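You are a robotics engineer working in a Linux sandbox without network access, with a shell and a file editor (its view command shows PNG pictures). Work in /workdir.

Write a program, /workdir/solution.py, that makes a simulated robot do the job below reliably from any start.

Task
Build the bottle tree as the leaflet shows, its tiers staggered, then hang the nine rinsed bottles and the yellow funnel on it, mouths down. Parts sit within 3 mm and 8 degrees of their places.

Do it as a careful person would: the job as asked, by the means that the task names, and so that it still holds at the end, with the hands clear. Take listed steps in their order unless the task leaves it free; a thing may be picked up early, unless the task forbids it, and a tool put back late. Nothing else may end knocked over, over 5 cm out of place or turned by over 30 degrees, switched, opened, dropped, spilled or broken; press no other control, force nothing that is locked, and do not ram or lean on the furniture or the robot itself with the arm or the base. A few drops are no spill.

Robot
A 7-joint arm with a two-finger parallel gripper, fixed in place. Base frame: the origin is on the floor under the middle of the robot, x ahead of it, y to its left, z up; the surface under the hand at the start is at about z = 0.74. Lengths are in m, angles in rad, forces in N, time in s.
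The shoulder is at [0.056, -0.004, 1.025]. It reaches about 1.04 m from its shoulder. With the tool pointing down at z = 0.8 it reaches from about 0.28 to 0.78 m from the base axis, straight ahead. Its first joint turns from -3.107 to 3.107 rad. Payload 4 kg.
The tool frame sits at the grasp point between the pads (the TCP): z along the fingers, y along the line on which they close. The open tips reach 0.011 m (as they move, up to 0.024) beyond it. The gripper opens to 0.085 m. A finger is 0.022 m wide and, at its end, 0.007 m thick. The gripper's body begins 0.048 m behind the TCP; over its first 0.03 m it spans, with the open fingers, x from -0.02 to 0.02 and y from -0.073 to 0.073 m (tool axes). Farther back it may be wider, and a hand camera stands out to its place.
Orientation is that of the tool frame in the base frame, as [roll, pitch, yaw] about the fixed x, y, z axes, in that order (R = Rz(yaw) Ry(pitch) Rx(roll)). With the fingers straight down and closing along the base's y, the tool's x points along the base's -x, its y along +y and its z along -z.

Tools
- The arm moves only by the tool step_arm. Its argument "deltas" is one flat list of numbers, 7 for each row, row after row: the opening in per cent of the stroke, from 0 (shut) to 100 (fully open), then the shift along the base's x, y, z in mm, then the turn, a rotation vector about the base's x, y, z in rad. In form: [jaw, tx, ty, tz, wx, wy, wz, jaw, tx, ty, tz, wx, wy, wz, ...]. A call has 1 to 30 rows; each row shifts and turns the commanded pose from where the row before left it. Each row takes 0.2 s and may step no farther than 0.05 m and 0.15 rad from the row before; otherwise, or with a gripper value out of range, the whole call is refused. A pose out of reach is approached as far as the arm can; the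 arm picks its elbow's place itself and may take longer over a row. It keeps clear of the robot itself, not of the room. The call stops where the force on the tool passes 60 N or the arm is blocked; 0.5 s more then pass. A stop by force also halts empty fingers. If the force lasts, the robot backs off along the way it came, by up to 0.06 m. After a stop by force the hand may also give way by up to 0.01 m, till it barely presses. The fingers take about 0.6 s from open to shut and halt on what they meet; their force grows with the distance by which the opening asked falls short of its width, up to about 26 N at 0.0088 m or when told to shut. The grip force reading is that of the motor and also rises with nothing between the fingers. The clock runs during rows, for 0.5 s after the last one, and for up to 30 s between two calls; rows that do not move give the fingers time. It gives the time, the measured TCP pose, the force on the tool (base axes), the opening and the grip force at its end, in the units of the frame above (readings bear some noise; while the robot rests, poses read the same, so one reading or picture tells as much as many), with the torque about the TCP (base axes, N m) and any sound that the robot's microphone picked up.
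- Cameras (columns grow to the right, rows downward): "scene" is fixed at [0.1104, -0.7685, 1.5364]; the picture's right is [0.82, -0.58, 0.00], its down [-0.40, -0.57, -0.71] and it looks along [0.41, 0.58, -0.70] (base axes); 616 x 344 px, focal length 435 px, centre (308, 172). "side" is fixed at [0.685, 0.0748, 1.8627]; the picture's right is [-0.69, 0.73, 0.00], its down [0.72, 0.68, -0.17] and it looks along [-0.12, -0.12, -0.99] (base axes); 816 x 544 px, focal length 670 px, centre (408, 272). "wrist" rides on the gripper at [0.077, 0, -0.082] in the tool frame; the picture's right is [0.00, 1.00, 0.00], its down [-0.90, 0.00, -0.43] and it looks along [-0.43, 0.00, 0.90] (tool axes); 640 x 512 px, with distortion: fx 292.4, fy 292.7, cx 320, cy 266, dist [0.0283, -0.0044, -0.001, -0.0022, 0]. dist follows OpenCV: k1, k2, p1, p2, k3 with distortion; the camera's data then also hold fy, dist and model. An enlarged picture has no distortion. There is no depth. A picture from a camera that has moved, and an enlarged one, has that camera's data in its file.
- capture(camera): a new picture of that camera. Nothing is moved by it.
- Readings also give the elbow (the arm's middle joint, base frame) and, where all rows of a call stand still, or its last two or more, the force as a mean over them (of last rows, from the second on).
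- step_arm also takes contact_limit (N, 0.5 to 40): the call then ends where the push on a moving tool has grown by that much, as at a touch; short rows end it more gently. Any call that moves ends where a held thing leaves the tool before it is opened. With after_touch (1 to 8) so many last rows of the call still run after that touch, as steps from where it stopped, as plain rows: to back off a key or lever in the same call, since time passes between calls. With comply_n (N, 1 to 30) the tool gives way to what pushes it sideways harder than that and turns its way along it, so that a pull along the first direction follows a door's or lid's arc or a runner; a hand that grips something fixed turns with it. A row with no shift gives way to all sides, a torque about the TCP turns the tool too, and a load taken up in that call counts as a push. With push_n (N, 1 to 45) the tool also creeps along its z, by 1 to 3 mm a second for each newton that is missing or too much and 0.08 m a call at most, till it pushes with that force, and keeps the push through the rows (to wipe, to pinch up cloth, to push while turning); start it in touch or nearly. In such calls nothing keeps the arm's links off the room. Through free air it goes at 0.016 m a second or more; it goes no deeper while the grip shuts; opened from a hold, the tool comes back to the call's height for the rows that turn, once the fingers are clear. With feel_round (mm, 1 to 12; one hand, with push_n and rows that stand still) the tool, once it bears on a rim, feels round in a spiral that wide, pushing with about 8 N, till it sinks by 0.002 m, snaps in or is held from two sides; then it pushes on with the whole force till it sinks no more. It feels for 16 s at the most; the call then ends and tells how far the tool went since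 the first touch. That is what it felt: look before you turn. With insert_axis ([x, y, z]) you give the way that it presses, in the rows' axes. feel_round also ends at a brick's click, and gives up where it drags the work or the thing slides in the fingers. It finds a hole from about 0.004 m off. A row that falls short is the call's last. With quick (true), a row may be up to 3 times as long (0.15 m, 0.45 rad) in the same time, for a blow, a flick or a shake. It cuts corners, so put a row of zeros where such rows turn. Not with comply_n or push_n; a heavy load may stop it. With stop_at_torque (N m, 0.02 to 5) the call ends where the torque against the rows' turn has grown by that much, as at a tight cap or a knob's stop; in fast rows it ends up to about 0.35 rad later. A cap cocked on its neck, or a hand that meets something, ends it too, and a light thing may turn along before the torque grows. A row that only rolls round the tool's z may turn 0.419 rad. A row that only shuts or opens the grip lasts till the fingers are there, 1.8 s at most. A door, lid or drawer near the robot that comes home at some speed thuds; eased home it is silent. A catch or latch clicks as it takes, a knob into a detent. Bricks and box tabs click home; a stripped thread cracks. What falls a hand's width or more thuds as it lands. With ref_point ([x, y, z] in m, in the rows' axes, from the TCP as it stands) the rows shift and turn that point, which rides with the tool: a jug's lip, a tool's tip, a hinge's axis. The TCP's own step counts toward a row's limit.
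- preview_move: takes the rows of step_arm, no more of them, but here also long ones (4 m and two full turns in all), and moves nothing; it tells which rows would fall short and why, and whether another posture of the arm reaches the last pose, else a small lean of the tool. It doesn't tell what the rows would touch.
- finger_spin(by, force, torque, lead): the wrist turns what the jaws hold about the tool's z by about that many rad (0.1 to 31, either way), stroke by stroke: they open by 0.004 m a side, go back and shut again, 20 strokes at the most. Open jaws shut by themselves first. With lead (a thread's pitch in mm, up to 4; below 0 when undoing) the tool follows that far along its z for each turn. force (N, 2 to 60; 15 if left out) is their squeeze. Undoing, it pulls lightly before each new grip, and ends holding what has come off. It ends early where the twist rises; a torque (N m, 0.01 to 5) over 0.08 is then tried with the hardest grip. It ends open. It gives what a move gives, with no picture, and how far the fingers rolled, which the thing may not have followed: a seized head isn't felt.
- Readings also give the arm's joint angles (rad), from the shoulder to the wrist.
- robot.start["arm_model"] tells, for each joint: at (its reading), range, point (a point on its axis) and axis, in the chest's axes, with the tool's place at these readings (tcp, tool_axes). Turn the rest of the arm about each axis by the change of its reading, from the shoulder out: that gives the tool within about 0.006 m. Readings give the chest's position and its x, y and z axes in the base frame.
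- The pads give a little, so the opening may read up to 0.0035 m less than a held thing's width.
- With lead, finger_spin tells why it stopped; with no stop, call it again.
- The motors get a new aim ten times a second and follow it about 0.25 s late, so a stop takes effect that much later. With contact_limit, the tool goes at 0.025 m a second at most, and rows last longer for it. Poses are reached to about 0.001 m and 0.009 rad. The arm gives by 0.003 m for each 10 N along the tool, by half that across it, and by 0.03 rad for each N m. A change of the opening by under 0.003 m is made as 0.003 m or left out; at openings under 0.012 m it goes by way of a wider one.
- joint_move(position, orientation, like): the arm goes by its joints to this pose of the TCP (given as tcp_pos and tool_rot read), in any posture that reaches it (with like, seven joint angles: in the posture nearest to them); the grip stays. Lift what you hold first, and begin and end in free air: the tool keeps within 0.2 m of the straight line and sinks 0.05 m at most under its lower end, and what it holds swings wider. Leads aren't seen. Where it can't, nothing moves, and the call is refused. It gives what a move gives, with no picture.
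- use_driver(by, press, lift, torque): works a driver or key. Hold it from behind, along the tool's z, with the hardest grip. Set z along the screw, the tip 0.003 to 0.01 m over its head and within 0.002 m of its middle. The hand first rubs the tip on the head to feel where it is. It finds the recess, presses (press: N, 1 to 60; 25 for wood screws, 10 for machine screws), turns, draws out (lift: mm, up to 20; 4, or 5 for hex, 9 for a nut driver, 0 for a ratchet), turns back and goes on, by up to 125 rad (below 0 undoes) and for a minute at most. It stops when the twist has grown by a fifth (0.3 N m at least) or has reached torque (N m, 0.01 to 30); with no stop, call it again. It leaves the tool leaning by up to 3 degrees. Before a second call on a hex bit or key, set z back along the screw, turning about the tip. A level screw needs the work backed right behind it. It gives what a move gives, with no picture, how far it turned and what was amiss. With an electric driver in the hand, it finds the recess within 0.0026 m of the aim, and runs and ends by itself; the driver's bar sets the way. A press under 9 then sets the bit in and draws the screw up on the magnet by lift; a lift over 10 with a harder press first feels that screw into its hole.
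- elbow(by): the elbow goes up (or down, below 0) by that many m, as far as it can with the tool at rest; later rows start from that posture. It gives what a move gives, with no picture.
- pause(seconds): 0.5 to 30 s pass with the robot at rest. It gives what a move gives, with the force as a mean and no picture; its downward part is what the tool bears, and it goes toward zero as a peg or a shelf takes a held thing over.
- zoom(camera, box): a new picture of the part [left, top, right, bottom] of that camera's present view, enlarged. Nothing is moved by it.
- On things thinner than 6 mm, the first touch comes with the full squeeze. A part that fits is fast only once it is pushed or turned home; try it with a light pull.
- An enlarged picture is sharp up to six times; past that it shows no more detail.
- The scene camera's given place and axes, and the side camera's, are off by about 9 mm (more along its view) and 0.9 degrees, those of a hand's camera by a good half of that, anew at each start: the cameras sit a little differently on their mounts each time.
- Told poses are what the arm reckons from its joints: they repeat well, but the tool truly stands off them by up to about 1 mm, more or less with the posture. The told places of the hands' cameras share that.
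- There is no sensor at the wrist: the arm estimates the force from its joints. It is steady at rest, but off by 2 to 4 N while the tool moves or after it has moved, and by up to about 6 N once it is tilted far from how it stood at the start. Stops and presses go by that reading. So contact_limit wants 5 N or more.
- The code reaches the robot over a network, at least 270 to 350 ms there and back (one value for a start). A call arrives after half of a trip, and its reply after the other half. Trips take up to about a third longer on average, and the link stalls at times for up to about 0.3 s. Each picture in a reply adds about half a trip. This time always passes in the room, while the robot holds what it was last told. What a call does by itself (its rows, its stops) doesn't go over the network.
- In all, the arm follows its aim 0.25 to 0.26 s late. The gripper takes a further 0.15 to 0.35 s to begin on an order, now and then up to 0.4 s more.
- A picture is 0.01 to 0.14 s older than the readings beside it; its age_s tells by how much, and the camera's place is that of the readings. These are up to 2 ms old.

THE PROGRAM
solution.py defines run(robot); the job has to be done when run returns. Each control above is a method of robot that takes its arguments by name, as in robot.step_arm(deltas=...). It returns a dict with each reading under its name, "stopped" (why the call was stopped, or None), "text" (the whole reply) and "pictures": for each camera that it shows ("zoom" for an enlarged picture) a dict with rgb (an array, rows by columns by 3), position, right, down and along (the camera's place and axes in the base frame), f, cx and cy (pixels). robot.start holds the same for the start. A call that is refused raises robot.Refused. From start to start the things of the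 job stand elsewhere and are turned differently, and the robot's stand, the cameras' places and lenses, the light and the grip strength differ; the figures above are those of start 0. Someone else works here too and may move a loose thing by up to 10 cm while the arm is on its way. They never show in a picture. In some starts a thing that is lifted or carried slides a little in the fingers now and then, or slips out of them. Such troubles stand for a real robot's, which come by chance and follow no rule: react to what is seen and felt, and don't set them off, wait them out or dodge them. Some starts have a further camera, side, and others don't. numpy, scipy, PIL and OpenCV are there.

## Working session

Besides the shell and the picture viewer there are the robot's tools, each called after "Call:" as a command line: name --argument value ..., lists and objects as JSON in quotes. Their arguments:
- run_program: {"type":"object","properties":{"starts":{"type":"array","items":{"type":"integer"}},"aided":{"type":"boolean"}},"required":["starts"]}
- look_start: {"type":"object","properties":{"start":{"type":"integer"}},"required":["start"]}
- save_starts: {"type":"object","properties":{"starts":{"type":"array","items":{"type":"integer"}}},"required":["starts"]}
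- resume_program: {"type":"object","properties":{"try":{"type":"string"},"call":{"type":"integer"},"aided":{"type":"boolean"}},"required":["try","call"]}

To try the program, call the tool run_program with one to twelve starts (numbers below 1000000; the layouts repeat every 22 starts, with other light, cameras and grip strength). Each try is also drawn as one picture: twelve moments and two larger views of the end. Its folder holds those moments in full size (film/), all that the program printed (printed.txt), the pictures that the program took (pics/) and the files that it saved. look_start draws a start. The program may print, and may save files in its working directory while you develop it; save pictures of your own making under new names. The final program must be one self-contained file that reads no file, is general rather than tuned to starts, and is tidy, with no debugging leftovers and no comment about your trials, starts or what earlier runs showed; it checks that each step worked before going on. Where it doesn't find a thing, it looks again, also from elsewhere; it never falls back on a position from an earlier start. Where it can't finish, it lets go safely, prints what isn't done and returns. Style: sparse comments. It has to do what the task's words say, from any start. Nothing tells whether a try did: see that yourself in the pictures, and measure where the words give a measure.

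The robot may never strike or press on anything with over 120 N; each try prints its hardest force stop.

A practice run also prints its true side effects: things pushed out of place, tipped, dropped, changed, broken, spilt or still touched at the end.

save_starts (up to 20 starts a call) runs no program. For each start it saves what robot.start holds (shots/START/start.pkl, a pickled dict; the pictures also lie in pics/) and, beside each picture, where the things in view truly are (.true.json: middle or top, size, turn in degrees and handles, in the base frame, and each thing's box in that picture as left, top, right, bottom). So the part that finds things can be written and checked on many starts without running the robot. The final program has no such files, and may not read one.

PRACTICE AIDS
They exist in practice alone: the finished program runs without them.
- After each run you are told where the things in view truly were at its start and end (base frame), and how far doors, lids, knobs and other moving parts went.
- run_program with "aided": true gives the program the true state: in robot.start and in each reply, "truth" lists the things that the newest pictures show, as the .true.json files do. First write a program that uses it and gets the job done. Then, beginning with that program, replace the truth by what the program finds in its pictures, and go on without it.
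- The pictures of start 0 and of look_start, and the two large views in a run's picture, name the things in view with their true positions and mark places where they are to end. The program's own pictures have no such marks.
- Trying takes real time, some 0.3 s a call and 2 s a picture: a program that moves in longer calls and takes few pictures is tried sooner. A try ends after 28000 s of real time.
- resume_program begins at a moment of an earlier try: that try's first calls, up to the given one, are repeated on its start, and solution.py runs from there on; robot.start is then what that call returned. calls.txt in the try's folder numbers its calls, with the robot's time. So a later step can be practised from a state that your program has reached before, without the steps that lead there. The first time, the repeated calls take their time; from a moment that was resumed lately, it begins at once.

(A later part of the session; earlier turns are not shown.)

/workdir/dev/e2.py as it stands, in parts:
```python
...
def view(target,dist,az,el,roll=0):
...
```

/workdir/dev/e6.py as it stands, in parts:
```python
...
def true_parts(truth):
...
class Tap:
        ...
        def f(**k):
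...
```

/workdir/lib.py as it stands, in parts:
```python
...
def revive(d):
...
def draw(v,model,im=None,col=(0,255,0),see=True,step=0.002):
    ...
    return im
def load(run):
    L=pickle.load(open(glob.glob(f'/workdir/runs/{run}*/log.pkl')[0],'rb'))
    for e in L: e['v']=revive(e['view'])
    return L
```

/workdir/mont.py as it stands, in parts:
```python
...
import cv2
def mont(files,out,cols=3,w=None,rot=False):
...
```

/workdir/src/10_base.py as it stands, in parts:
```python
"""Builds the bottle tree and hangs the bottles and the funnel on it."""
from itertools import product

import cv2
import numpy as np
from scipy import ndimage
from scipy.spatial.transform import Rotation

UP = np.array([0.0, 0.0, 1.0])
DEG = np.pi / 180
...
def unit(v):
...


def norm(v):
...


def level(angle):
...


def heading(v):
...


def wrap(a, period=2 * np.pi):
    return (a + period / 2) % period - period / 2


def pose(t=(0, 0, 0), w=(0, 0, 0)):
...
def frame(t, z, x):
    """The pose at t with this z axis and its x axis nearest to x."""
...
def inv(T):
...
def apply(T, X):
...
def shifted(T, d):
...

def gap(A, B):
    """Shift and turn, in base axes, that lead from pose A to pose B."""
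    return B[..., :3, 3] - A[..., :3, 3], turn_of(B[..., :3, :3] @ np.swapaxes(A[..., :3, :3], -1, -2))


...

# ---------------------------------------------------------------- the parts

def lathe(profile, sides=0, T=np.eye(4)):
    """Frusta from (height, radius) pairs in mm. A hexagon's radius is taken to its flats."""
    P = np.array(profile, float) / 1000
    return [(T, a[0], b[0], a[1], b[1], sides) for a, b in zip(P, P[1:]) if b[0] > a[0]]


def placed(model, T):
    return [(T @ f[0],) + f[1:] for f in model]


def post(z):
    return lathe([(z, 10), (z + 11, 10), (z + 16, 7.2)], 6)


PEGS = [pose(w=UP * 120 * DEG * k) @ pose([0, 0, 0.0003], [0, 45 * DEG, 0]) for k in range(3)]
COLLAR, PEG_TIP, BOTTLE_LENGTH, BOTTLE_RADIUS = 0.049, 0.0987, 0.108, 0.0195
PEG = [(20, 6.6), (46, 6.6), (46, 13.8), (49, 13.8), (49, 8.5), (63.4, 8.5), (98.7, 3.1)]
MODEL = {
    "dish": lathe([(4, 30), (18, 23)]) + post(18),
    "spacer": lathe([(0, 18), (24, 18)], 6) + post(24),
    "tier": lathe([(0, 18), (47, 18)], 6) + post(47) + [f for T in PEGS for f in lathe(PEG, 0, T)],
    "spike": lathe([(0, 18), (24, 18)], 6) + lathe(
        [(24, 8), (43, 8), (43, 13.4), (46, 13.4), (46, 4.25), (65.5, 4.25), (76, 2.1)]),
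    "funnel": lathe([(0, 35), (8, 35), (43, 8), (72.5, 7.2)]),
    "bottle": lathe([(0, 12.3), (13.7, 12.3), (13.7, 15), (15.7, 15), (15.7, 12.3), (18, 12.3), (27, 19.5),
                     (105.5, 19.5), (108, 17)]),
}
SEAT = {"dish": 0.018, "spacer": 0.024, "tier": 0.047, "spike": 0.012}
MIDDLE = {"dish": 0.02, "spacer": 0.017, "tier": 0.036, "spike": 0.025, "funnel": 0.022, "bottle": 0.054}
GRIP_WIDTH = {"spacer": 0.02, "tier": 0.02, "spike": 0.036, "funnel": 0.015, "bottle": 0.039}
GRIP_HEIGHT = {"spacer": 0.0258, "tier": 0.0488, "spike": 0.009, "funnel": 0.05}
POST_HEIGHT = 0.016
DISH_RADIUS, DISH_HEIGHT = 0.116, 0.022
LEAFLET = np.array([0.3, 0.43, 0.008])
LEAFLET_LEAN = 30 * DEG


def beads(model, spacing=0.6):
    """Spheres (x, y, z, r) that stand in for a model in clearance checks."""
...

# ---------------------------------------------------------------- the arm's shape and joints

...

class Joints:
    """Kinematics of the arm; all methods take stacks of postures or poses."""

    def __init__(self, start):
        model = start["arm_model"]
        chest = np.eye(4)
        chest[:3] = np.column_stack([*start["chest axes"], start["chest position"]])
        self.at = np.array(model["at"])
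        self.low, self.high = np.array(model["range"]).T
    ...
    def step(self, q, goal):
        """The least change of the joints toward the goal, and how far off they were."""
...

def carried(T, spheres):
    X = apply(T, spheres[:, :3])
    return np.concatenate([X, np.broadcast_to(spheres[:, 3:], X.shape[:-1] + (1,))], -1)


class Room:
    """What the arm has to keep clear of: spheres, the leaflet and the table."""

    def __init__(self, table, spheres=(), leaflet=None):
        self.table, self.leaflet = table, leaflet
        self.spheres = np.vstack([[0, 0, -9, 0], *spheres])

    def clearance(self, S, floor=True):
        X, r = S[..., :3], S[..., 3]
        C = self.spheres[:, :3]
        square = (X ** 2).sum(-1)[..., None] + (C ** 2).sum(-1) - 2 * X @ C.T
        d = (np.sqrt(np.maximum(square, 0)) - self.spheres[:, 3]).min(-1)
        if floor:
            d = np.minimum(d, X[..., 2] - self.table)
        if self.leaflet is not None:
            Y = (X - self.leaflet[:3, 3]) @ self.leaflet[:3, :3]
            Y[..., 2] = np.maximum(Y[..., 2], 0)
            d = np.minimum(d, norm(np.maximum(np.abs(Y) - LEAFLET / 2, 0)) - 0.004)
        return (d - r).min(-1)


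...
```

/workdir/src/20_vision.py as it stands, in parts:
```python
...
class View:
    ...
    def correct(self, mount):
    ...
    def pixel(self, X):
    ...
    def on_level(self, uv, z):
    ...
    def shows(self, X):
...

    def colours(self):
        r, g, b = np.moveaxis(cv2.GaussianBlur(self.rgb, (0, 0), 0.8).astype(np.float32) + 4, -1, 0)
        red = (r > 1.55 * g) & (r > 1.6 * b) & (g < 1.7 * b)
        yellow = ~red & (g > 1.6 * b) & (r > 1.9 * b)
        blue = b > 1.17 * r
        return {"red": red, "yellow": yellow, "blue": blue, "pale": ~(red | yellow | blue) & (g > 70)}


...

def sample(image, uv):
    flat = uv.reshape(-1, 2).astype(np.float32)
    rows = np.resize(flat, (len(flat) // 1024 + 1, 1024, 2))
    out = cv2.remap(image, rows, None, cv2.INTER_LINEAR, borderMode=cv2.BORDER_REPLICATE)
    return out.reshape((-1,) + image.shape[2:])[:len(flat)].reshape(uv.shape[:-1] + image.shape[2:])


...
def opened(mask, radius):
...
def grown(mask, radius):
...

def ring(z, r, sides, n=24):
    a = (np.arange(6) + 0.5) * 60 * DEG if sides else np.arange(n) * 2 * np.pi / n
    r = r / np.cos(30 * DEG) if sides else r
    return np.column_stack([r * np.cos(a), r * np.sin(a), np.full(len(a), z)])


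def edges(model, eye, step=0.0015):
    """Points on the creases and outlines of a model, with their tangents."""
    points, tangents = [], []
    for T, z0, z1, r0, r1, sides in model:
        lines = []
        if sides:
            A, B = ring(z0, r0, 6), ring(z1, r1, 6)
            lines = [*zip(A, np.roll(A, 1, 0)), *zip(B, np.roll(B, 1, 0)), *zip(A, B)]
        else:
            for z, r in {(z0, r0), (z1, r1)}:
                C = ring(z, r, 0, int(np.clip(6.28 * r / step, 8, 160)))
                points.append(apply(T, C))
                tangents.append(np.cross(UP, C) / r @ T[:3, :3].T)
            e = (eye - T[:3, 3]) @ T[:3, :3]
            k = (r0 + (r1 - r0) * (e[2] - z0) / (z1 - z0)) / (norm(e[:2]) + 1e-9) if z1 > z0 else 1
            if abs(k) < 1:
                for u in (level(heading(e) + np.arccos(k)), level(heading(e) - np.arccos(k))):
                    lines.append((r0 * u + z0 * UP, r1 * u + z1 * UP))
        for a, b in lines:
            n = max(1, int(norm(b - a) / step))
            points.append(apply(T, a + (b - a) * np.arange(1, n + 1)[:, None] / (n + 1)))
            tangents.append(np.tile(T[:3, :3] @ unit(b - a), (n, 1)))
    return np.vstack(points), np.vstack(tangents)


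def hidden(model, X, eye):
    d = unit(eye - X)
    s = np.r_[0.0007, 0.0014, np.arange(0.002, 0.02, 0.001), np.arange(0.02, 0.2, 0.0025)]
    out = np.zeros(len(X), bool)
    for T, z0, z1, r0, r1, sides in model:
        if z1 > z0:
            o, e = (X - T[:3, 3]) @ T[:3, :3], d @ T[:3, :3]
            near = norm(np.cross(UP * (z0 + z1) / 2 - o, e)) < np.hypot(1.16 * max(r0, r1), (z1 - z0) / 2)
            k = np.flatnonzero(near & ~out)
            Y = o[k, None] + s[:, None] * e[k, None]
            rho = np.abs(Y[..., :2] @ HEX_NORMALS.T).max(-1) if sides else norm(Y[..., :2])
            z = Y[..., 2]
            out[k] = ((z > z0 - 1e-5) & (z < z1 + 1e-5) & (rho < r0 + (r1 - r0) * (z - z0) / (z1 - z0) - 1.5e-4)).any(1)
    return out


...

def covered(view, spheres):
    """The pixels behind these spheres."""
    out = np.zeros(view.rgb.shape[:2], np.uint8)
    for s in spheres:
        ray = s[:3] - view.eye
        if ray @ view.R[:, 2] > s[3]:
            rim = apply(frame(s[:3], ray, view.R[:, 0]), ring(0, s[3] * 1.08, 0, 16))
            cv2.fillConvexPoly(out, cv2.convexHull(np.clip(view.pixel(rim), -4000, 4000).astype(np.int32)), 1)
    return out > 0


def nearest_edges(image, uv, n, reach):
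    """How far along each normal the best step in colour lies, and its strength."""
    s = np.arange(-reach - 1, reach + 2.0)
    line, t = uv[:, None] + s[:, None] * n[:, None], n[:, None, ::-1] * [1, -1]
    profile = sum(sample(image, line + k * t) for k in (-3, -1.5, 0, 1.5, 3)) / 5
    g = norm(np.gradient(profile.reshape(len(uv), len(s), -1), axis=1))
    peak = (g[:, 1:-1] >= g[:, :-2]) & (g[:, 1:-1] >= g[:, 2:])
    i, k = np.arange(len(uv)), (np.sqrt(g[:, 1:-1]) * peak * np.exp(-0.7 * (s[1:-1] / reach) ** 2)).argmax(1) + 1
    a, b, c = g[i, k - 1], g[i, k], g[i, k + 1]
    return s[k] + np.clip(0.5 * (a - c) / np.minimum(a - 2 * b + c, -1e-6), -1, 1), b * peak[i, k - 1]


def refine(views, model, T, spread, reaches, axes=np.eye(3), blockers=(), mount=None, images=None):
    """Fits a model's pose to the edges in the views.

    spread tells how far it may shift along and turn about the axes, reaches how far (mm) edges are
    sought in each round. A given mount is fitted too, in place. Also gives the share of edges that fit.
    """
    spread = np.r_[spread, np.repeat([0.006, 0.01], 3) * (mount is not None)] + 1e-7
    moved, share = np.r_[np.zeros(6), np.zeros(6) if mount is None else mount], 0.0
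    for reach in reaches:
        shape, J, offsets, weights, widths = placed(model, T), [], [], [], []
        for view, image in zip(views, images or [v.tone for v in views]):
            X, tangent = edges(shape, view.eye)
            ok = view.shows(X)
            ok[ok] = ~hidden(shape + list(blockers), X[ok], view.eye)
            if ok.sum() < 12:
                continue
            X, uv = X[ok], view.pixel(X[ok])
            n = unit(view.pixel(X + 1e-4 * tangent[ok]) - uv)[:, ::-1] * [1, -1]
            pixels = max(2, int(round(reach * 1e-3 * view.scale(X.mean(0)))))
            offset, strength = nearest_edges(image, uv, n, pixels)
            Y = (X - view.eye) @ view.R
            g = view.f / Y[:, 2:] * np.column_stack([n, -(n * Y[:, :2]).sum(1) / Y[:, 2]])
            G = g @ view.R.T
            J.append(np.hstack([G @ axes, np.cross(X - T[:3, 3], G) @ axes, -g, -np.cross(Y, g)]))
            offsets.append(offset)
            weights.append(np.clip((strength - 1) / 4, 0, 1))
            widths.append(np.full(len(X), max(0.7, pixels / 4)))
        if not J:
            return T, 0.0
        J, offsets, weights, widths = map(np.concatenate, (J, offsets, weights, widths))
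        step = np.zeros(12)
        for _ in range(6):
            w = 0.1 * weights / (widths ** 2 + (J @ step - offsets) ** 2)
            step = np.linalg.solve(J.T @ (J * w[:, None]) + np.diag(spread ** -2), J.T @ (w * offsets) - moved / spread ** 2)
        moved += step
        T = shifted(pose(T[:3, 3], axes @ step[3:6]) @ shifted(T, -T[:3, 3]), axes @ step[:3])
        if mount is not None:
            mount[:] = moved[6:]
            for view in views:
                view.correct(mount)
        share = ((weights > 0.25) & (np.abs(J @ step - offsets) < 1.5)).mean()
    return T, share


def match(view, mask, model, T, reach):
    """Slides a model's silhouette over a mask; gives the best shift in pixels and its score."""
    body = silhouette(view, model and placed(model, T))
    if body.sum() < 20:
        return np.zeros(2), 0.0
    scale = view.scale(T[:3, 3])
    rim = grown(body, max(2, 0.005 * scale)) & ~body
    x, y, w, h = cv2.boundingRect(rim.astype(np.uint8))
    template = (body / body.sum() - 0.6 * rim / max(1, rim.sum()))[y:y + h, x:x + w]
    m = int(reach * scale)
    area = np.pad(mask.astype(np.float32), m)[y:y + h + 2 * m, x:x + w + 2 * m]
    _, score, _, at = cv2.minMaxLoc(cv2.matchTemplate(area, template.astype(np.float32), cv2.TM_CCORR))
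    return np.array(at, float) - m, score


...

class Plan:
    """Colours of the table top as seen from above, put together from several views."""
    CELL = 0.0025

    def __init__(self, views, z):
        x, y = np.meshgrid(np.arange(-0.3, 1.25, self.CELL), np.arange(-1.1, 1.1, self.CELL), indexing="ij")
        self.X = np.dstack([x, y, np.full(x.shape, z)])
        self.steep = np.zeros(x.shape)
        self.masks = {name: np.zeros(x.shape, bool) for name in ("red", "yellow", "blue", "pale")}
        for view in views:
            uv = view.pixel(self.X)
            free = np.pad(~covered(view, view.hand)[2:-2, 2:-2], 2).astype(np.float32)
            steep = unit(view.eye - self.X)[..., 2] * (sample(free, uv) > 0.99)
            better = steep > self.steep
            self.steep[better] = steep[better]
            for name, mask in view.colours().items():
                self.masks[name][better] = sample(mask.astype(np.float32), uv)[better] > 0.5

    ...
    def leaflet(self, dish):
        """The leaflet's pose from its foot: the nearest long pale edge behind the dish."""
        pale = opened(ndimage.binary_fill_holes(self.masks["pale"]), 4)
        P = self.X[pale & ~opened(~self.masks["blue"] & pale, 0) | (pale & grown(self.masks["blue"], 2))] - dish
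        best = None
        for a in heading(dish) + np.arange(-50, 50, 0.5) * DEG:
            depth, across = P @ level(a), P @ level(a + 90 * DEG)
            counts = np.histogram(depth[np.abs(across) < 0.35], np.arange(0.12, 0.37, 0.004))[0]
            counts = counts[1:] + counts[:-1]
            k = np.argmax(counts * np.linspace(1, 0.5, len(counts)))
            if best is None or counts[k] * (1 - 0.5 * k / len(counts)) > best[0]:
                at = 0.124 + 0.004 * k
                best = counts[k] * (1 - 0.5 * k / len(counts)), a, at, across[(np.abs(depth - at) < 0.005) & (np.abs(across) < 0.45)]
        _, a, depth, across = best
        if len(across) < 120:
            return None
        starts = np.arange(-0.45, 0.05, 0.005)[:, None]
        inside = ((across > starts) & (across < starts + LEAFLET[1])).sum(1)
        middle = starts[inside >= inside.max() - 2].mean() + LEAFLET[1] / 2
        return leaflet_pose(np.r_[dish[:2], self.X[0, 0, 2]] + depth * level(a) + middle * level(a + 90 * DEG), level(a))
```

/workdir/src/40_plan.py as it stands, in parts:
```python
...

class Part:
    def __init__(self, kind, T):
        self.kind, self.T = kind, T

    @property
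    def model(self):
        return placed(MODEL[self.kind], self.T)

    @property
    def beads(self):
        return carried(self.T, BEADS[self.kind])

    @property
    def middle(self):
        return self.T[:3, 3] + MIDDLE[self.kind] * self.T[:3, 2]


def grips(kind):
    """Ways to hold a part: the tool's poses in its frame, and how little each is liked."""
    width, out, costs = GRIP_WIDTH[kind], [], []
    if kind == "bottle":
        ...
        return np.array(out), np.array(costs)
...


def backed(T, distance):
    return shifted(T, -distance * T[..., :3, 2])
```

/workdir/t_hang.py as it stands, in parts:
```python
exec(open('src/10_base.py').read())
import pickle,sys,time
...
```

```bash
cd /workdir && python3 - <<'E'
s=open('src/10_base.py').read()
a=s.index('# ---------------------------------------------------------------- the parts'); b=s.index("# ---------------------------------------------------------------- the arm's shape")
s=s[:a]+'''# ---------------------------------------------------------------- the parts

ROUND, HEX, CLEAR = range(3)


def lathe(profile, form=ROUND, T=np.eye(4)):
    """Frusta from (height, radius) pairs in mm. A hexagon's radius is taken to its flats."""
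    P = np.array(profile, float) / 1000
    return [(T, a[0], b[0], a[1], b[1], form) for a, b in zip(P, P[1:]) if b[0] > a[0]]


def hoops(*circles):
    return [(np.eye(4), z / 1000, z / 1000, r / 1000, r / 1000, ROUND) for z, r in circles]


def prism(height):
    return lathe([(0, 18), (height, 18)], HEX)


def post(z):
    return lathe([(z, 10), (z + 11, 10), (z + 16, 7.2)], HEX)


def placed(model, T):
    return [(T @ f[0],) + f[1:] for f in model]


PEGS = [pose(w=UP * 120 * DEG * k) @ pose(0.0003 * UP, [0, 45 * DEG, 0]) for k in range(3)]
PEG = [(20, 6.6), (46, 6.6), (46, 13.8), (49, 13.8), (49, 8.5), (63.4, 8.5), (98.7, 3.1)]
COLLAR, PEG_LENGTH, SAG = 0.049, 0.05, 6 * DEG
RIM = hoops((22, 116))
MODEL = {
    "dish": lathe([(4, 30), (18, 23)]) + post(18) + RIM,
    "spacer": prism(24) + post(24),
    "tier": prism(47) + post(47) + [f for T in PEGS for f in lathe(PEG, ROUND, T)],
    "spike": prism(24) + lathe([(24, 8), (43, 8), (43, 13.4), (46, 13.4), (46, 4.25), (65.5, 4.25), (76, 2.1)]),
    "funnel": lathe([(0, 35), (8, 35), (43, 8), (72.5, 7.2)]),
    "bottle": lathe([(0, 12.3), (18, 12.3), (27, 19.5), (105.5, 19.5)], CLEAR)
    + hoops((0, 12), (14.7, 15), (107, 18.5)),
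}
COLOUR = {"dish": "red", "tier": "red", "spacer": "pale", "spike": "pale", "funnel": "yellow"}
SEAT = {"dish": 0.018, "spacer": 0.024, "tier": 0.047, "spike": 0.011}
MIDDLE = {"dish": 0.02, "spacer": 0.017, "tier": 0.032, "spike": 0.025, "funnel": 0.022, "bottle": 0.054}
SYMMETRY = {"spacer": 60, "tier": 120, "spike": 60, "funnel": 20, "bottle": 10}
GRIP_WIDTH = {"spacer": 0.02, "tier": 0.02, "spike": 0.036, "funnel": 0.0155, "bottle": 0.038}
GRIP_HEIGHT = {"spacer": 0.0258, "tier": 0.0488, "spike": 0.009, "funnel": 0.05}
BOTTLE_ON_MAT = 0.0235
LEAFLET, LEAFLET_LEAN = np.array([0.3, 0.43, 0.008]), 30 * DEG


def ring(z, r, form=ROUND, n=24):
    a = (np.arange(6) + 0.5) * 60 * DEG if form == HEX else np.arange(n) * 2 * np.pi / n
    r = r / np.cos(30 * DEG) if form == HEX else r
    return np.column_stack([r * np.cos(a), r * np.sin(a), np.full(len(a), z)])


def corners(model):
    """For each piece of a model, points round both its ends."""
    return [apply(T, np.vstack([ring(z0, r0, form), ring(z1, r1, form)])) for T, z0, z1, r0, r1, form in model]


def spheres_at(X, r):
    return np.column_stack([X, np.broadcast_to(r, len(X))])


def beads(model):
    """Spheres (x, y, z, r) that stand in for a model in clearance checks."""
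    out = []
    for T, z0, z1, r0, r1, form in model:
        r0, r1 = (r * (1.12 if form == HEX else 1) for r in (r0, r1))
        inset = min(0.5 * (z1 - z0), 0.6 * min(r0, r1))
        n = int((z1 - z0 - 2 * inset) / (1.2 * min(r0, r1)) + 1.7)
        for z in np.linspace(z0 + inset, z1 - inset, n * (z1 > z0)):
            r = np.interp(z, [z0, z1], [r0, r1])
            flat = r > 1.5 * (z1 - z0)
            out.append(spheres_at(apply(T, ring(z, 0.7 * r, n=8) if flat else z * UP[None]), 0.3 * r if flat else r))
    return np.vstack(out)


BEADS = {kind: beads(model) for kind, model in MODEL.items()}
BEADS["dish"] = np.vstack([BEADS["dish"], spheres_at(ring(0.013, 0.11, n=56), 0.01)])


def carried(T, spheres):
    X = apply(T, spheres[:, :3])
    return np.concatenate([X, np.broadcast_to(spheres[:, 3:], X.shape[:-1] + (1,))], -1)


class Part:
    def __init__(self, kind, T):
        self.kind, self.T = kind, T

    @property
    def model(self):
        return placed(MODEL[self.kind], self.T)

    @property
    def beads(self):
        return carried(self.T, BEADS[self.kind])

    @property
    def middle(self):
        return self.T[:3, 3] + MIDDLE[self.kind] * self.T[:3, 2]


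def shape(parts):
    return [f for p in parts for f in p.model]


def resting_poses(kind):
    """The ways in which a part can lie on a level top, its middle over the origin; upright first."""
    X, middle, out = np.vstack(corners(MODEL[kind])), MIDDLE[kind] * UP, [np.eye(4)]
    planes = ConvexHull(X).equations
    depths = -planes[:, :3] @ middle - planes[:, 3]
    for plane, depth in sorted(zip(planes, depths), key=lambda p: p[1]):
        stable = (planes[:, :3] @ (middle + depth * plane[:3]) + planes[:, 3]).max() < 1e-4
        if stable and all(abs(np.arccos(T[2, 2]) - np.arccos(-plane[2])) > 8 * DEG for T in out):
            out.append(shifted(inv(frame(middle, -plane[:3], [0.1, 0, 1])), depth * UP))
    return out


'''+s[b:]
a=s.index('def carried(T, spheres):',s.index('class Joints')); b=s.index('class Room')
s=s[:a]+s[b:]
a=s.index('    def clearance(self, S, floor=True):'); b=s.index('        if self.leaflet is not None:')
s=s[:a]+'''    def clearance(self, S):
        X, r = S[..., :3], S[..., 3]
        points, spheres = X.reshape(-1, 3).astype(np.float32), self.spheres.astype(np.float32)
        nearest = [(cdist(points[k:k + 2000], spheres[:, :3]) - spheres[:, 3]).min(1) for k in range(0, len(points), 2000)]
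        d = np.minimum(np.concatenate(nearest).reshape(r.shape), X[..., 2] - self.table)
'''+s[b:]
s=s.replace("points, spheres = X.reshape(-1, 3).astype(np.float32), self.spheres.astype(np.float32)","points, spheres = X.reshape(-1, 3), self.spheres")
s=s.replace("from scipy.spatial.transform","from scipy.spatial import ConvexHull\nfrom scipy.spatial.distance import cdist\nfrom scipy.spatial.transform")
s=s.replace('''def gap(A, B):''','''def backed(T, distance):
    return shifted(T, -distance * T[..., :3, 2])


def about(point, w):
    """The turn by w about a point."""
    return pose(point, w) @ pose(-point)


def spins(angles):
    return np.array([pose(w=UP * a * DEG) for a in angles])


def gap(A, B):''')
open('src/10_base.py','w').write(s)

s=open('src/20_vision.py').read()
a=s.index('    def colours(self):'); b=s.index('def sample(')
s=s[:a]+'''    @cached_property
    def colours(self):
        r, g, b = np.moveaxis(cv2.GaussianBlur(self.rgb, (0, 0), 0.8).astype(np.float32) + 4, -1, 0)
        red = (r > 1.5 * g) & (r > 1.5 * b) & (g < 1.7 * b)
        yellow = ~red & (g > 1.6 * b) & (r > 1.9 * b)
        cloth = (b > 1.2 * r) & (g > 50)
        blue = (b > r * (0.82 * np.median(b[cloth] / r[cloth]) if cloth.mean() > 0.03 else 1.17)) & (g > 25)
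        return {"red": red, "yellow": yellow, "blue": blue, "pale": ~(red | yellow | blue) & (g > 55)}

    def grain(self, blur):
        """How strongly edges run which way at each pixel, as vectors of the doubled angle."""
        gy, gx = np.gradient(self.tone, axis=(0, 1))
        xx, yy, xy = (gx * gx).sum(-1), (gy * gy).sum(-1), (gx * gy).sum(-1)
        field = np.dstack([yy - xx, -2 * xy]) / (xx + yy + 10)[..., None]
        return cv2.GaussianBlur(field, (0, 0), max(blur, 0.7))


'''+s[b:]
a=s.index('def ring('); b=s.index('def edges(')
s=s[:a]+s[b:]
a=s.index('def edges('); b=s.index('def covered(')
s=s[:a]+'''def edges(model, eye, step=0.0015):
    """Points on the creases and outlines of a model, with their tangents."""
    points, tangents = [], []
    for T, z0, z1, r0, r1, form in model:
        lines = []
        if form == HEX:
            A, B = ring(z0, r0, HEX), ring(z1, r1, HEX)
            lines = [*zip(A, np.roll(A, 1, 0)), *zip(B, np.roll(B, 1, 0)), *zip(A, B)]
        elif z1 > z0:
            e = (eye - T[:3, 3]) @ T[:3, :3]
            k = (r0 + (r1 - r0) * (e[2] - z0) / (z1 - z0)) / (norm(e[:2]) + 1e-9)
            for u in [level(heading(e) + s * np.arccos(k)) for s in (1, -1) if abs(k) < 1]:
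                lines.append((r0 * u + z0 * UP, r1 * u + z1 * UP))
        for z, r in {(z0, r0), (z1, r1)} if form == ROUND else ():
            C = ring(z, r, n=int(np.clip(6.28 * r / step, 8, 160)))
            points.append(apply(T, C))
            tangents.append(np.cross(UP, C) / r @ T[:3, :3].T)
        for a, b in lines:
            n = max(1, int(norm(b - a) / step))
            points.append(apply(T, a + (b - a) * np.arange(1, n + 1)[:, None] / (n + 1)))
            tangents.append(np.tile(T[:3, :3] @ unit(b - a), (n, 1)))
    return np.vstack(points), np.vstack(tangents)


def hidden(model, X, eye):
    d, flats = unit(eye - X), ring(0, 1, n=6)[:3]
    s = np.r_[0.0007, 0.0014, np.arange(0.002, 0.02, 0.001), np.arange(0.02, 0.2, 0.0025)]
    out = np.zeros(len(X), bool)
    for T, z0, z1, r0, r1, form in model:
        if z1 > z0 and form != CLEAR:
            o, e = (X - T[:3, 3]) @ T[:3, :3], d @ T[:3, :3]
            near = norm(np.cross(UP * (z0 + z1) / 2 - o, e)) < np.hypot(1.16 * max(r0, r1), (z1 - z0) / 2)
            k = np.flatnonzero(near & ~out)
            Y = o[k, None] + s[:, None] * e[k, None]
            rho, z = np.abs(Y @ flats.T).max(-1) if form == HEX else norm(Y[..., :2]), Y[..., 2]
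            inside = (z > z0 - 1e-5) & (z < z1 + 1e-5) & (rho < r0 + (r1 - r0) * (z - z0) / (z1 - z0) - 1.5e-4)
            out[k] = inside.any(1)
    return out


def visible_edges(view, model, blockers=(), step=0.0015):
    X, tangent = edges(model, view.eye, step)
    ok = view.shows(X)
    ok[ok] = ~hidden([*model, *blockers], X[ok], view.eye)
    return X[ok], tangent[ok]


def painted(view, clouds):
    """The pixels within the outlines of these sets of points."""
    out = np.zeros(view.rgb.shape[:2], np.uint8)
    for X in clouds:
        if ((X - view.eye) @ view.R[:, 2]).min() > 0.005:
            uv = np.round(np.clip(view.pixel(X), -4000, 4000) * 8).astype(np.int32)
            cv2.fillConvexPoly(out, cv2.convexHull(uv), 1, shift=3)
    return out > 0


def silhouette(view, model):
    return painted(view, corners(model))


'''+s[b:]
a=s.index('def covered('); b=s.index('def nearest_edges(')
s=s[:a]+'''def behind_hand(view):
    return painted(view, [apply(frame(s[:3], s[:3] - view.eye, view.R[:, 0]), ring(0, 1.08 * s[3])) for s in view.hand])


'''+s[b:]
s=s.replace("import cv2","import cv2")
s=s.replace('''        shape, J, offsets, weights, widths = placed(model, T), [], [], [], []
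''','''        J, offsets, weights, widths = [], [], [], []
''').replace('''            X, tangent = edges(shape, view.eye)
            ok = view.shows(X)
            ok[ok] = ~hidden(shape + list(blockers), X[ok], view.eye)
            if ok.sum() < 12:
                continue
            X, uv = X[ok], view.pixel(X[ok])
            n = unit(view.pixel(X + 1e-4 * tangent[ok]) - uv)[:, ::-1] * [1, -1]
''','''            X, tangent = visible_edges(view, placed(model, T), blockers)
            if len(X) < 12:
                continue
            uv = view.pixel(X)
            n = unit(view.pixel(X + 1e-4 * tangent) - uv)[:, ::-1] * [1, -1]
''').replace("T = shifted(pose(T[:3, 3], axes @ step[3:6]) @ shifted(T, -T[:3, 3]), axes @ step[:3])","T = shifted(about(pivot, axes @ step[3:6]) @ T, axes @ step[:3])")
s=s.replace("np.cross(X - T[:3, 3], G)","np.cross(X - pivot, G)").replace("        J, offsets, weights, widths = [], [], [], []\n","        pivot, J, offsets, weights, widths = T[:3, 3] + height * T[:3, 2], [], [], [], []\n")
s=s.replace("blockers=(), mount=None, images=None):","height=0.0, blockers=(), mount=None, images=None):")
a=s.index('def match(')
s=s[:a]+'''def seek(view, model, T, pivot, shifts, turns, blockers=(), blur=0.001):
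    """Tries a model at all these shifts and turns; gives the pose whose edges line up best, and how well."""
    X, tangent = visible_edges(view, placed(model, T), blockers, 0.002)
    if len(X) < 12:
        return T, 0.0
    field, best = view.grain(blur * view.scale(pivot)), (T, -1.0)
    for w in turns:
        move = about(pivot, w)
        Y = apply(move, X)
        t = unit(view.pixel(Y + 1e-4 * tangent @ move[:3, :3].T) - view.pixel(Y))
        wanted = np.column_stack([t[:, 0] ** 2 - t[:, 1] ** 2, 2 * t[:, 0] * t[:, 1]])
        scores = (sample(field, view.pixel(Y + shifts[:, None])) * wanted).sum(-1).mean(-1)
        if scores.max() > best[1]:
            best = shifted(move @ T, shifts[scores.argmax()]), scores.max()
    return best


def lattice(reach, step, *directions):
    """All sums of steps along these directions, up to the reach."""
    n = round(reach / step)
    return np.array(list(product(range(-n, n + 1), repeat=len(directions)))) * step @ np.array(directions)


def filled(view, part, blockers=()):
    """The share of a part's outline that is filled with its colour."""
    body = silhouette(view, part.model) & ~behind_hand(view) & ~silhouette(view, blockers)
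    return view.colours[COLOUR[part.kind]][body].mean() if body.any() else 0.0


def match(view, mask, part, reach):
    """Slides a part over the table till its silhouette best covers a mask; gives its pose and the score."""
    body, scale = silhouette(view, part.model), view.scale(part.middle)
    if body.sum() < 20:
        return part.T, 0.0
    rim = grown(body, max(2, 0.005 * scale)) & ~body
    x, y, w, h = cv2.boundingRect(rim.astype(np.uint8))
    template = (body / body.sum() - 0.6 * rim / max(1, rim.sum()))[y:y + h, x:x + w]
    m = int(reach * scale)
    area = np.pad(mask, m)[y:y + h + 2 * m, x:x + w + 2 * m].astype(np.float32)
    _, score, _, at = cv2.minMaxLoc(cv2.matchTemplate(area, template.astype(np.float32), cv2.TM_CCORR))
    return shifted(part.T, view.on_level(view.pixel(part.middle) + at - m, part.middle[2]) - part.middle), score


def identify(view, mask, kinds, near):
    """The part, upright or not, that best explains a patch of colour, and how well it does."""
    best = None, 0.0
    for upright in (True, False):
        for kind in kinds:
            rests = resting_poses(kind)
            yaws = np.arange(0, SYMMETRY[kind], 8) if upright else np.arange(0, 360, 10)
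            for rest in rests[:1] if upright else rests[1:]:
                tries = [match(view, mask, Part(kind, shifted(S @ rest, near)), 0.03) for S in spins(yaws)]
                for T, _ in sorted(tries, key=lambda t: -t[1])[:3]:
                    T, share = refine([view], MODEL[kind], T, [0.01, 0.01, 0.001, 0, 0, 0.2], [5, 3, 2, 2], height=MIDDLE[kind])
                    score = share * match(view, mask, Part(kind, T), 0)[1]
                    if score > best[1]:
                        best = Part(kind, T), score
        if best[1] > 0.55:
            break
    return best


def coloured_parts(view, table, known, leaflet):
    """The spacers, tiers, spikes and funnels on the table that a view shows whole, besides those known."""
    cloth = cv2.findNonZero(opened(view.colours["blue"], 4).astype(np.uint8))
    if cloth is None:
        return []
    scale = view.scale(view.on_level(view.middle - [0, 100], table))
    top = cv2.fillConvexPoly(np.zeros(view.rgb.shape[:2], np.uint8), cv2.convexHull(cloth), 1) > 0
    hand = behind_hand(view)
    free = top & ~hand
    if leaflet is not None:
        free &= ~painted(view, [apply(leaflet, lattice(1, 1, *np.diag(LEAFLET / 2 + 0.01)))])
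    found = []
    for colour, kinds in (("red", ["tier"]), ("yellow", ["funnel"]), ("pale", ["spacer", "spike"])):
        mask = view.colours[colour] & free
        mask &= ~grown(silhouette(view, shape(p for p in known if COLOUR.get(p.kind) == colour)), 0.004 * scale + 1)
        if colour == "pale":
            mask &= ~grown(opened(mask, 0.035 * scale), 0.015 * scale)
        left = mask.copy()
        for _ in range(8):
            _, thick, _, at = cv2.minMaxLoc(cv2.distanceTransform(left.astype(np.uint8), cv2.DIST_L2, 5))
            near = view.on_level(np.array(at, float), table + 0.025) - 0.025 * UP
            if thick < 0.012 * scale:
                break
            left &= cv2.circle(np.ones(left.shape, np.uint8), at, int(1.6 * thick), 0, -1) > 0
            if thick < 0.045 * view.scale(near) and norm(near[:2]) < 1.2:
                part, score = identify(view, mask, kinds, near)
                if score > 0.3:
                    body = silhouette(view, part.model)
                    left &= ~grown(body, 0.004 * scale + 1)
                    if view.shows(part.beads[:, :3]).mean() > 0.85 and hand[body].mean() < 0.1:
                        found.append((part, score))
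    return found


def lying_bottles(view, middle, reach):
    """Bottles that lie about level with a point, found by their pale outlines; the clearest first."""
    s = np.arange(-reach, reach, 0.001)
    X = middle + np.dstack([*np.meshgrid(s, s, indexing="ij"), np.zeros((len(s), len(s)))])
    uv = view.pixel(X)
    g = np.dstack(np.gradient(cv2.GaussianBlur(sample(view.tone.min(-1), uv), (0, 0), 0.8)))
    g *= (sample(np.pad(~behind_hand(view)[3:-3, 3:-3], 3).astype(np.float32), uv) / np.hypot(norm(g), 2.5))[..., None]
    side = np.array([(-54, 6), (-54, 12.3), (-36, 12.3), (-27, 19.5), (51, 19.5), (54.5, 16), (55, 10)])
    points = np.concatenate([np.linspace(a, b, 20) for a, b in zip(side, side[1:])])
    inward = np.repeat(unit(np.diff(side, axis=0))[:, ::-1] * [1, -1] * np.array([[0.4, 1, 1.4, 2, 0.7, 0.5]]).T, 20, 0)
    points, inward = (np.vstack([a, a * [1, -1]]) for a in (points, inward / norm(inward).sum() / 2))
    scores, angles = np.zeros(X.shape[:2]), np.zeros(X.shape[:2])
    for a in np.arange(0, 360, 2) * DEG:
        R = pose(w=UP * a)[:2, :2]
        kernel = np.zeros((121, 121, 2), np.float32)
        np.add.at(kernel, tuple(np.round(points @ R.T + 60).astype(int).T), inward @ R.T)
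        score = sum(cv2.filter2D(g[..., k], -1, kernel[..., k], borderType=cv2.BORDER_CONSTANT) for k in (0, 1))
        angles[score > scores], scores = a, np.maximum(scores, score)
    found = []
    for _ in range(24):
        at = np.unravel_index(scores.argmax(), scores.shape)
        T = frame(X[at] - MIDDLE["bottle"] * level(angles[at]), level(angles[at]), UP)
        scores[norm(X - X[at]) < 0.012] = 0
        T, _ = seek(view, MODEL["bottle"], T, X[at], lattice(0.004, 0.001, T[:3, 1], T[:3, 2]), lattice(0.04, 0.02, UP))
        T, share = refine([view], MODEL["bottle"], T, [0.003, 0.003, 0.002, 0, 0, 0.03], [1.5, 1], height=MIDDLE["bottle"])
        found.append((Part("bottle", T), seek(view, MODEL["bottle"], T, X[at], np.zeros((1, 3)), np.zeros((1, 3)), blur=0.0005)[1]))
    kept = []
    for part, score in sorted(found, key=lambda f: -f[1]):
        if all(cdist(part.beads[:, :3], other.beads[:, :3]).min() > 0.022 for other, _ in kept):
            kept.append((part, score))
    return kept


'''+s[s.index('class Plan:'):]
s=s.replace("covered(view, view.hand)","behind_hand(view)").replace("view.colours().items()","view.colours.items()")
s=s.replace("        P = self.X[pale & ~opened(~self.masks[\"blue\"] & pale, 0) | (pale & grown(self.masks[\"blue\"], 2))] - dish\n","        P = self.X[pale & grown(self.masks[\"blue\"], 2)] - dish\n")
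open('src/20_vision.py','w').write(s)
s=open('src/10_base.py').read()
s=s.replace("from itertools","from functools import cached_property\nfrom itertools")
open('src/10_base.py','w').write(s)
s=open('src/40_plan.py').read()
a=s.index('class Part:'); b=s.index('def grips(')
s=s[:a]+s[b:s.index('\n\ndef backed')]
open('src/40_plan.py','w').write(s)
s=open('lib.py').read()
s=s.replace("def load(run):","""exec(open('/workdir/dev/e6.py').read().split('class Tap')[0])
RUNS=[r.split('/')[-2] for r in sorted(glob.glob('/workdir/runs/*/log.pkl'))]
def load(run):""").replace("f'/workdir/runs/{run}*/log.pkl'","f'/workdir/runs/{run}/log.pkl'").replace("for e in L: e['v']=revive(e['view'])","for e in L:\n        e['v']=revive(e['view'])\n        if e['tag']=='survey': e['v'].correct(L[-1]['mount'])")
open('lib.py','w').write(s)
E
cat > t_bot.py <<'E'
exec(open('lib.py').read())
for k in ('spacer','tier','spike','funnel'): print(k,[(round(np.arccos(T[2,2])/DEG),round(T[2,3]*1000)) for T in resting_poses(k)])
for r in RUNS:
    for e in load(r):
        if e['tag']=='mat':
            B=[p for p in true_parts(e['truth']) if p.kind=='bottle']; c=np.mean([p.middle for p in B],0); t=time.time()
            F=lying_bottles(e['v'],c,0.22); out=[]
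            for p,sc in F[:12]:
                b=min(B,key=lambda b:norm(b.middle-p.middle)); d=norm(b.T[:3,3]-p.T[:3,3])
                out.append(f"{sc:.2f}"+(f"({d*1000:.0f})" if d<0.01 else "X"))
            print(r,round(time.time()-t,1),*out)
E
python3 t_bot.py
```

```text
/workdir/src/10_base.py:217: RuntimeWarning: invalid value encountered in arccos
  if stable and all(abs(np.arccos(T[2, 2]) - np.arccos(-plane[2])) > 8 * DEG for T in out):
/workdir/t_bot.py:2: RuntimeWarning: invalid value encountered in arccos
  for k in ('spacer','tier','spike','funnel'): print(k,[(round(np.arccos(T[2,2])/DEG),round(T[2,3]*1000)) for T in resting_poses(k)])
Traceback (most recent call last):
  File "/workdir/t_bot.py", line 2, in <module>
    for k in ('spacer','tier','spike','funnel'): print(k,[(round(np.arccos(T[2,2])/DEG),round(T[2,3]*1000)) for T in resting_poses(k)])
                                                           ~~~~~^^^^^^^^^^^^^^^^^^^^^^^
ValueError: cannot convert float NaN to integer
```

```bash
cd /workdir && python3 - <<'E'
s=open('src/10_base.py').read()
s=s.replace("all(abs(np.arccos(T[2, 2]) - np.arccos(-plane[2])) > 8 * DEG for T in out)","all(abs(slant(T[:3, 2]) - slant(-plane[:3])) > 8 * DEG for T in out)")
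s=s.replace('''def wrap(a''','''def slant(v):
    return np.arctan2(norm(v[..., :2]), v[..., 2])


def wrap(a''')
open('src/10_base.py','w').write(s)
E
sed -i 's/np.arccos(T\[2,2\])/slant(T[:3,2])/' t_bot.py; python3 t_bot.py
```

```text
spacer [(0, 0), (90, 18), (124, 28), (180, 40)]
tier [(0, 0), (68, 17), (44, 12), (180, 72)]
spike [(0, 0), (102, 23), (180, 76)]
funnel [(0, 0), (113, 35), (180, 73)]
009_start0 3.4 0.33X 0.29X 0.28X 0.25X 0.25X 0.23X 0.22X 0.17X
010_start2 3.4 0.31X 0.31X 0.28X 0.27X 0.27X 0.25X 0.24X 0.23X 0.19X
010_start4 3.4 0.33(3) 0.29X 0.25X 0.24X 0.24X 0.23X 0.22X 0.20X
010_start5 3.3 0.48(4) 0.27X 0.27X 0.25X 0.23X 0.23X 0.23X 0.20X 0.17X 0.14X 0.06X
011_start10 3.3 0.29X 0.28X 0.27X 0.25X 0.25X 0.22X 0.22X 0.17X 0.17X
011_start12 3.3 0.38(3) 0.28X 0.27X 0.27X 0.27X 0.25X 0.23X 0.20X 0.11X
```

```bash
cd /workdir && cat > t1.py <<'E'
exec(open('lib.py').read())
ims=[]
for r in ('009_start0','011_start12'):
    e=[e for e in load(r) if e['tag']=='mat'][0]; v=e['v']
    B=[p for p in true_parts(e['truth']) if p.kind=='bottle']; c=np.mean([p.middle for p in B],0)
    s=np.arange(-.2,.2,.001); X=c+np.dstack([*np.meshgrid(s,s,indexing='ij'),np.zeros((400,400))])
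    w=cv2.GaussianBlur(sample(v.tone.min(-1),v.pixel(X)),(0,0),.8)
    im=v.rgb.copy()
    for p,sc in lying_bottles(v,c,0.22): im=draw(v,p.model,im)
    ims+=[cv2.resize(np.dstack([np.clip((w-w[180:220,180:220].mean())*4+128,0,255).astype(np.uint8)]*3),(800,800)),cv2.resize(im,(1000,800))]
    print(np.percentile(norm(np.dstack(np.gradient(w)))[100:300,100:300],[25,50,75,90,97]))
mont(ims,'pics/a.jpg',2)
E
python3 t1.py
```

```text
[0.6408 1.5616 3.0118 5.2296 7.69  ]
[0.7123 1.8044 3.5179 5.6684 8.605 ]
```

View /workdir/pics/a.jpg

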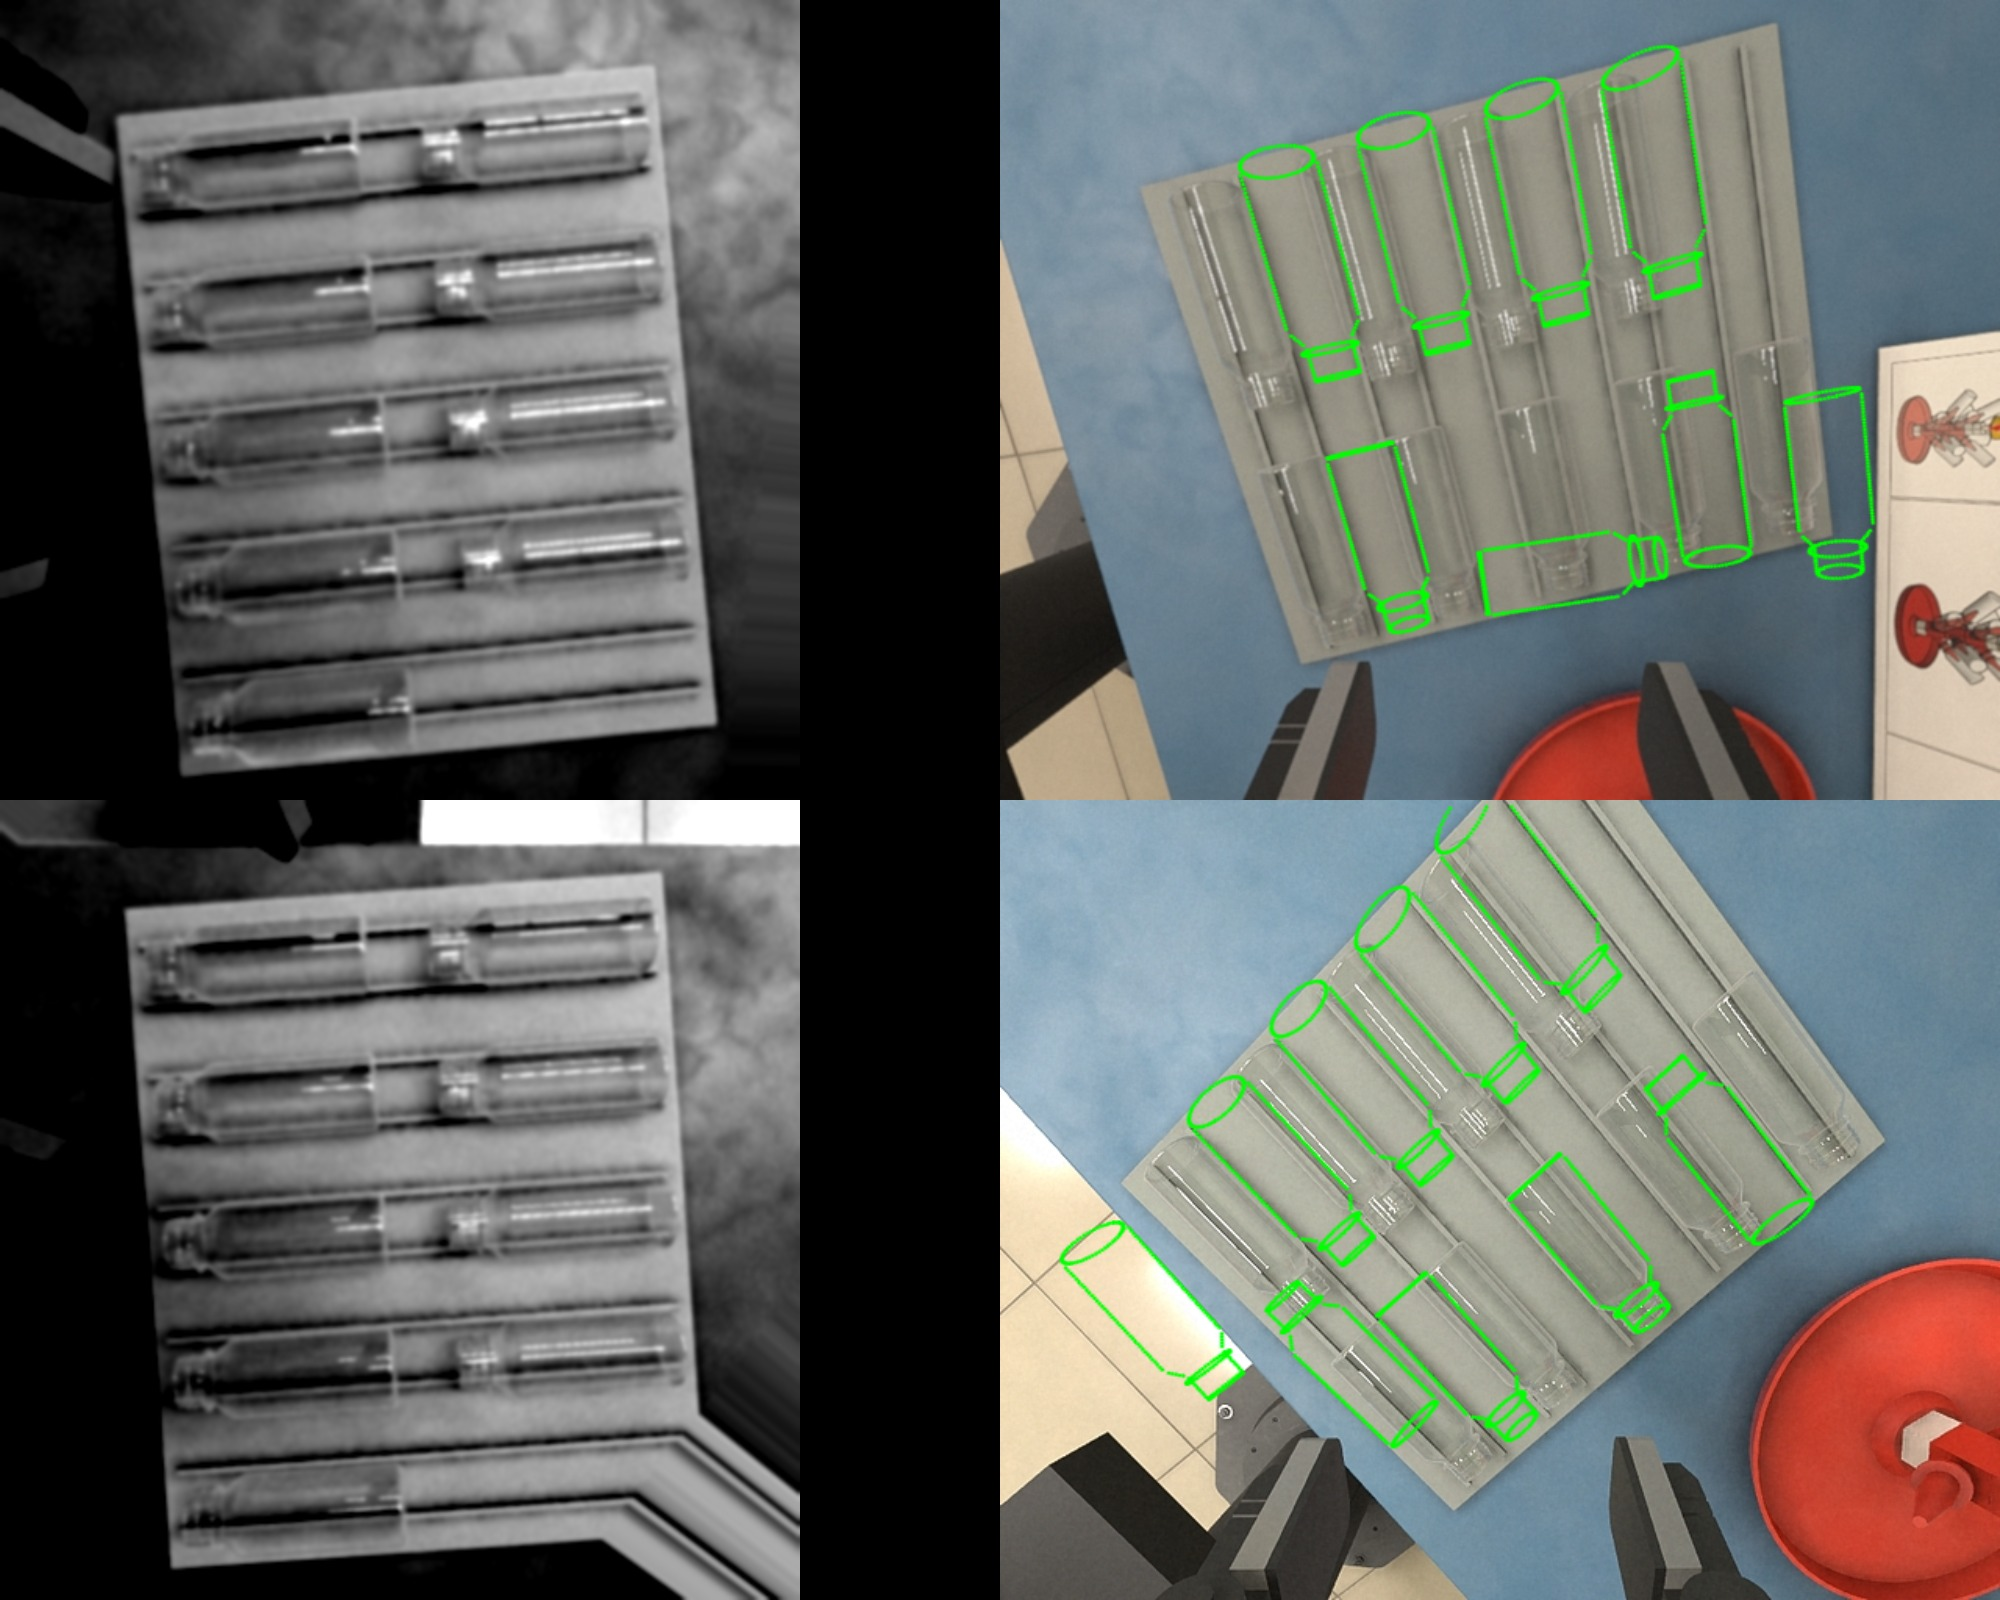

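```bash
cd /workdir && cat > t1.py <<'E'
exec(open('lib.py').read())
ims=[]
def ridge(im,sig,c):
    im=cv2.GaussianBlur(im,(0,0),sig)
    xx=cv2.Sobel(im,-1,2,0,ksize=3)/4; yy=cv2.Sobel(im,-1,0,2,ksize=3)/4; xy=cv2.Sobel(im,-1,1,1,ksize=3)/4
    d=np.dstack([xx-yy,2*xy]); s=np.maximum(norm(d)/2-(xx+yy)/2,0); s=np.minimum(s,norm(d))
    return unit(d)*(s/np.hypot(s,c))[...,None]
for r in ('009_start0','011_start12','010_start2'):
    L=load(r)
    for e,sig,c in (([e for e in L if e['tag']=='mat'][0],0.9,1.5),([e for e in L if e['tag']=='pick bottle'][2],1.2,1.0)):
        v=e['v']; f=ridge((20*np.sqrt(v.rgb.astype(np.float32)+10)).mean(-1),sig,c)
        hsv=np.dstack([(np.arctan2(f[...,1],f[...,0])/DEG/2%180),np.full(f.shape[:2],200),norm(f)*255]).astype(np.uint8)
        ims.append(cv2.cvtColor(hsv,cv2.COLOR_HSV2RGB))
mont(ims[0::2]+ims[1::2],'pics/a.jpg',3)
E
python3 t1.py
```

```text
(no output)
```

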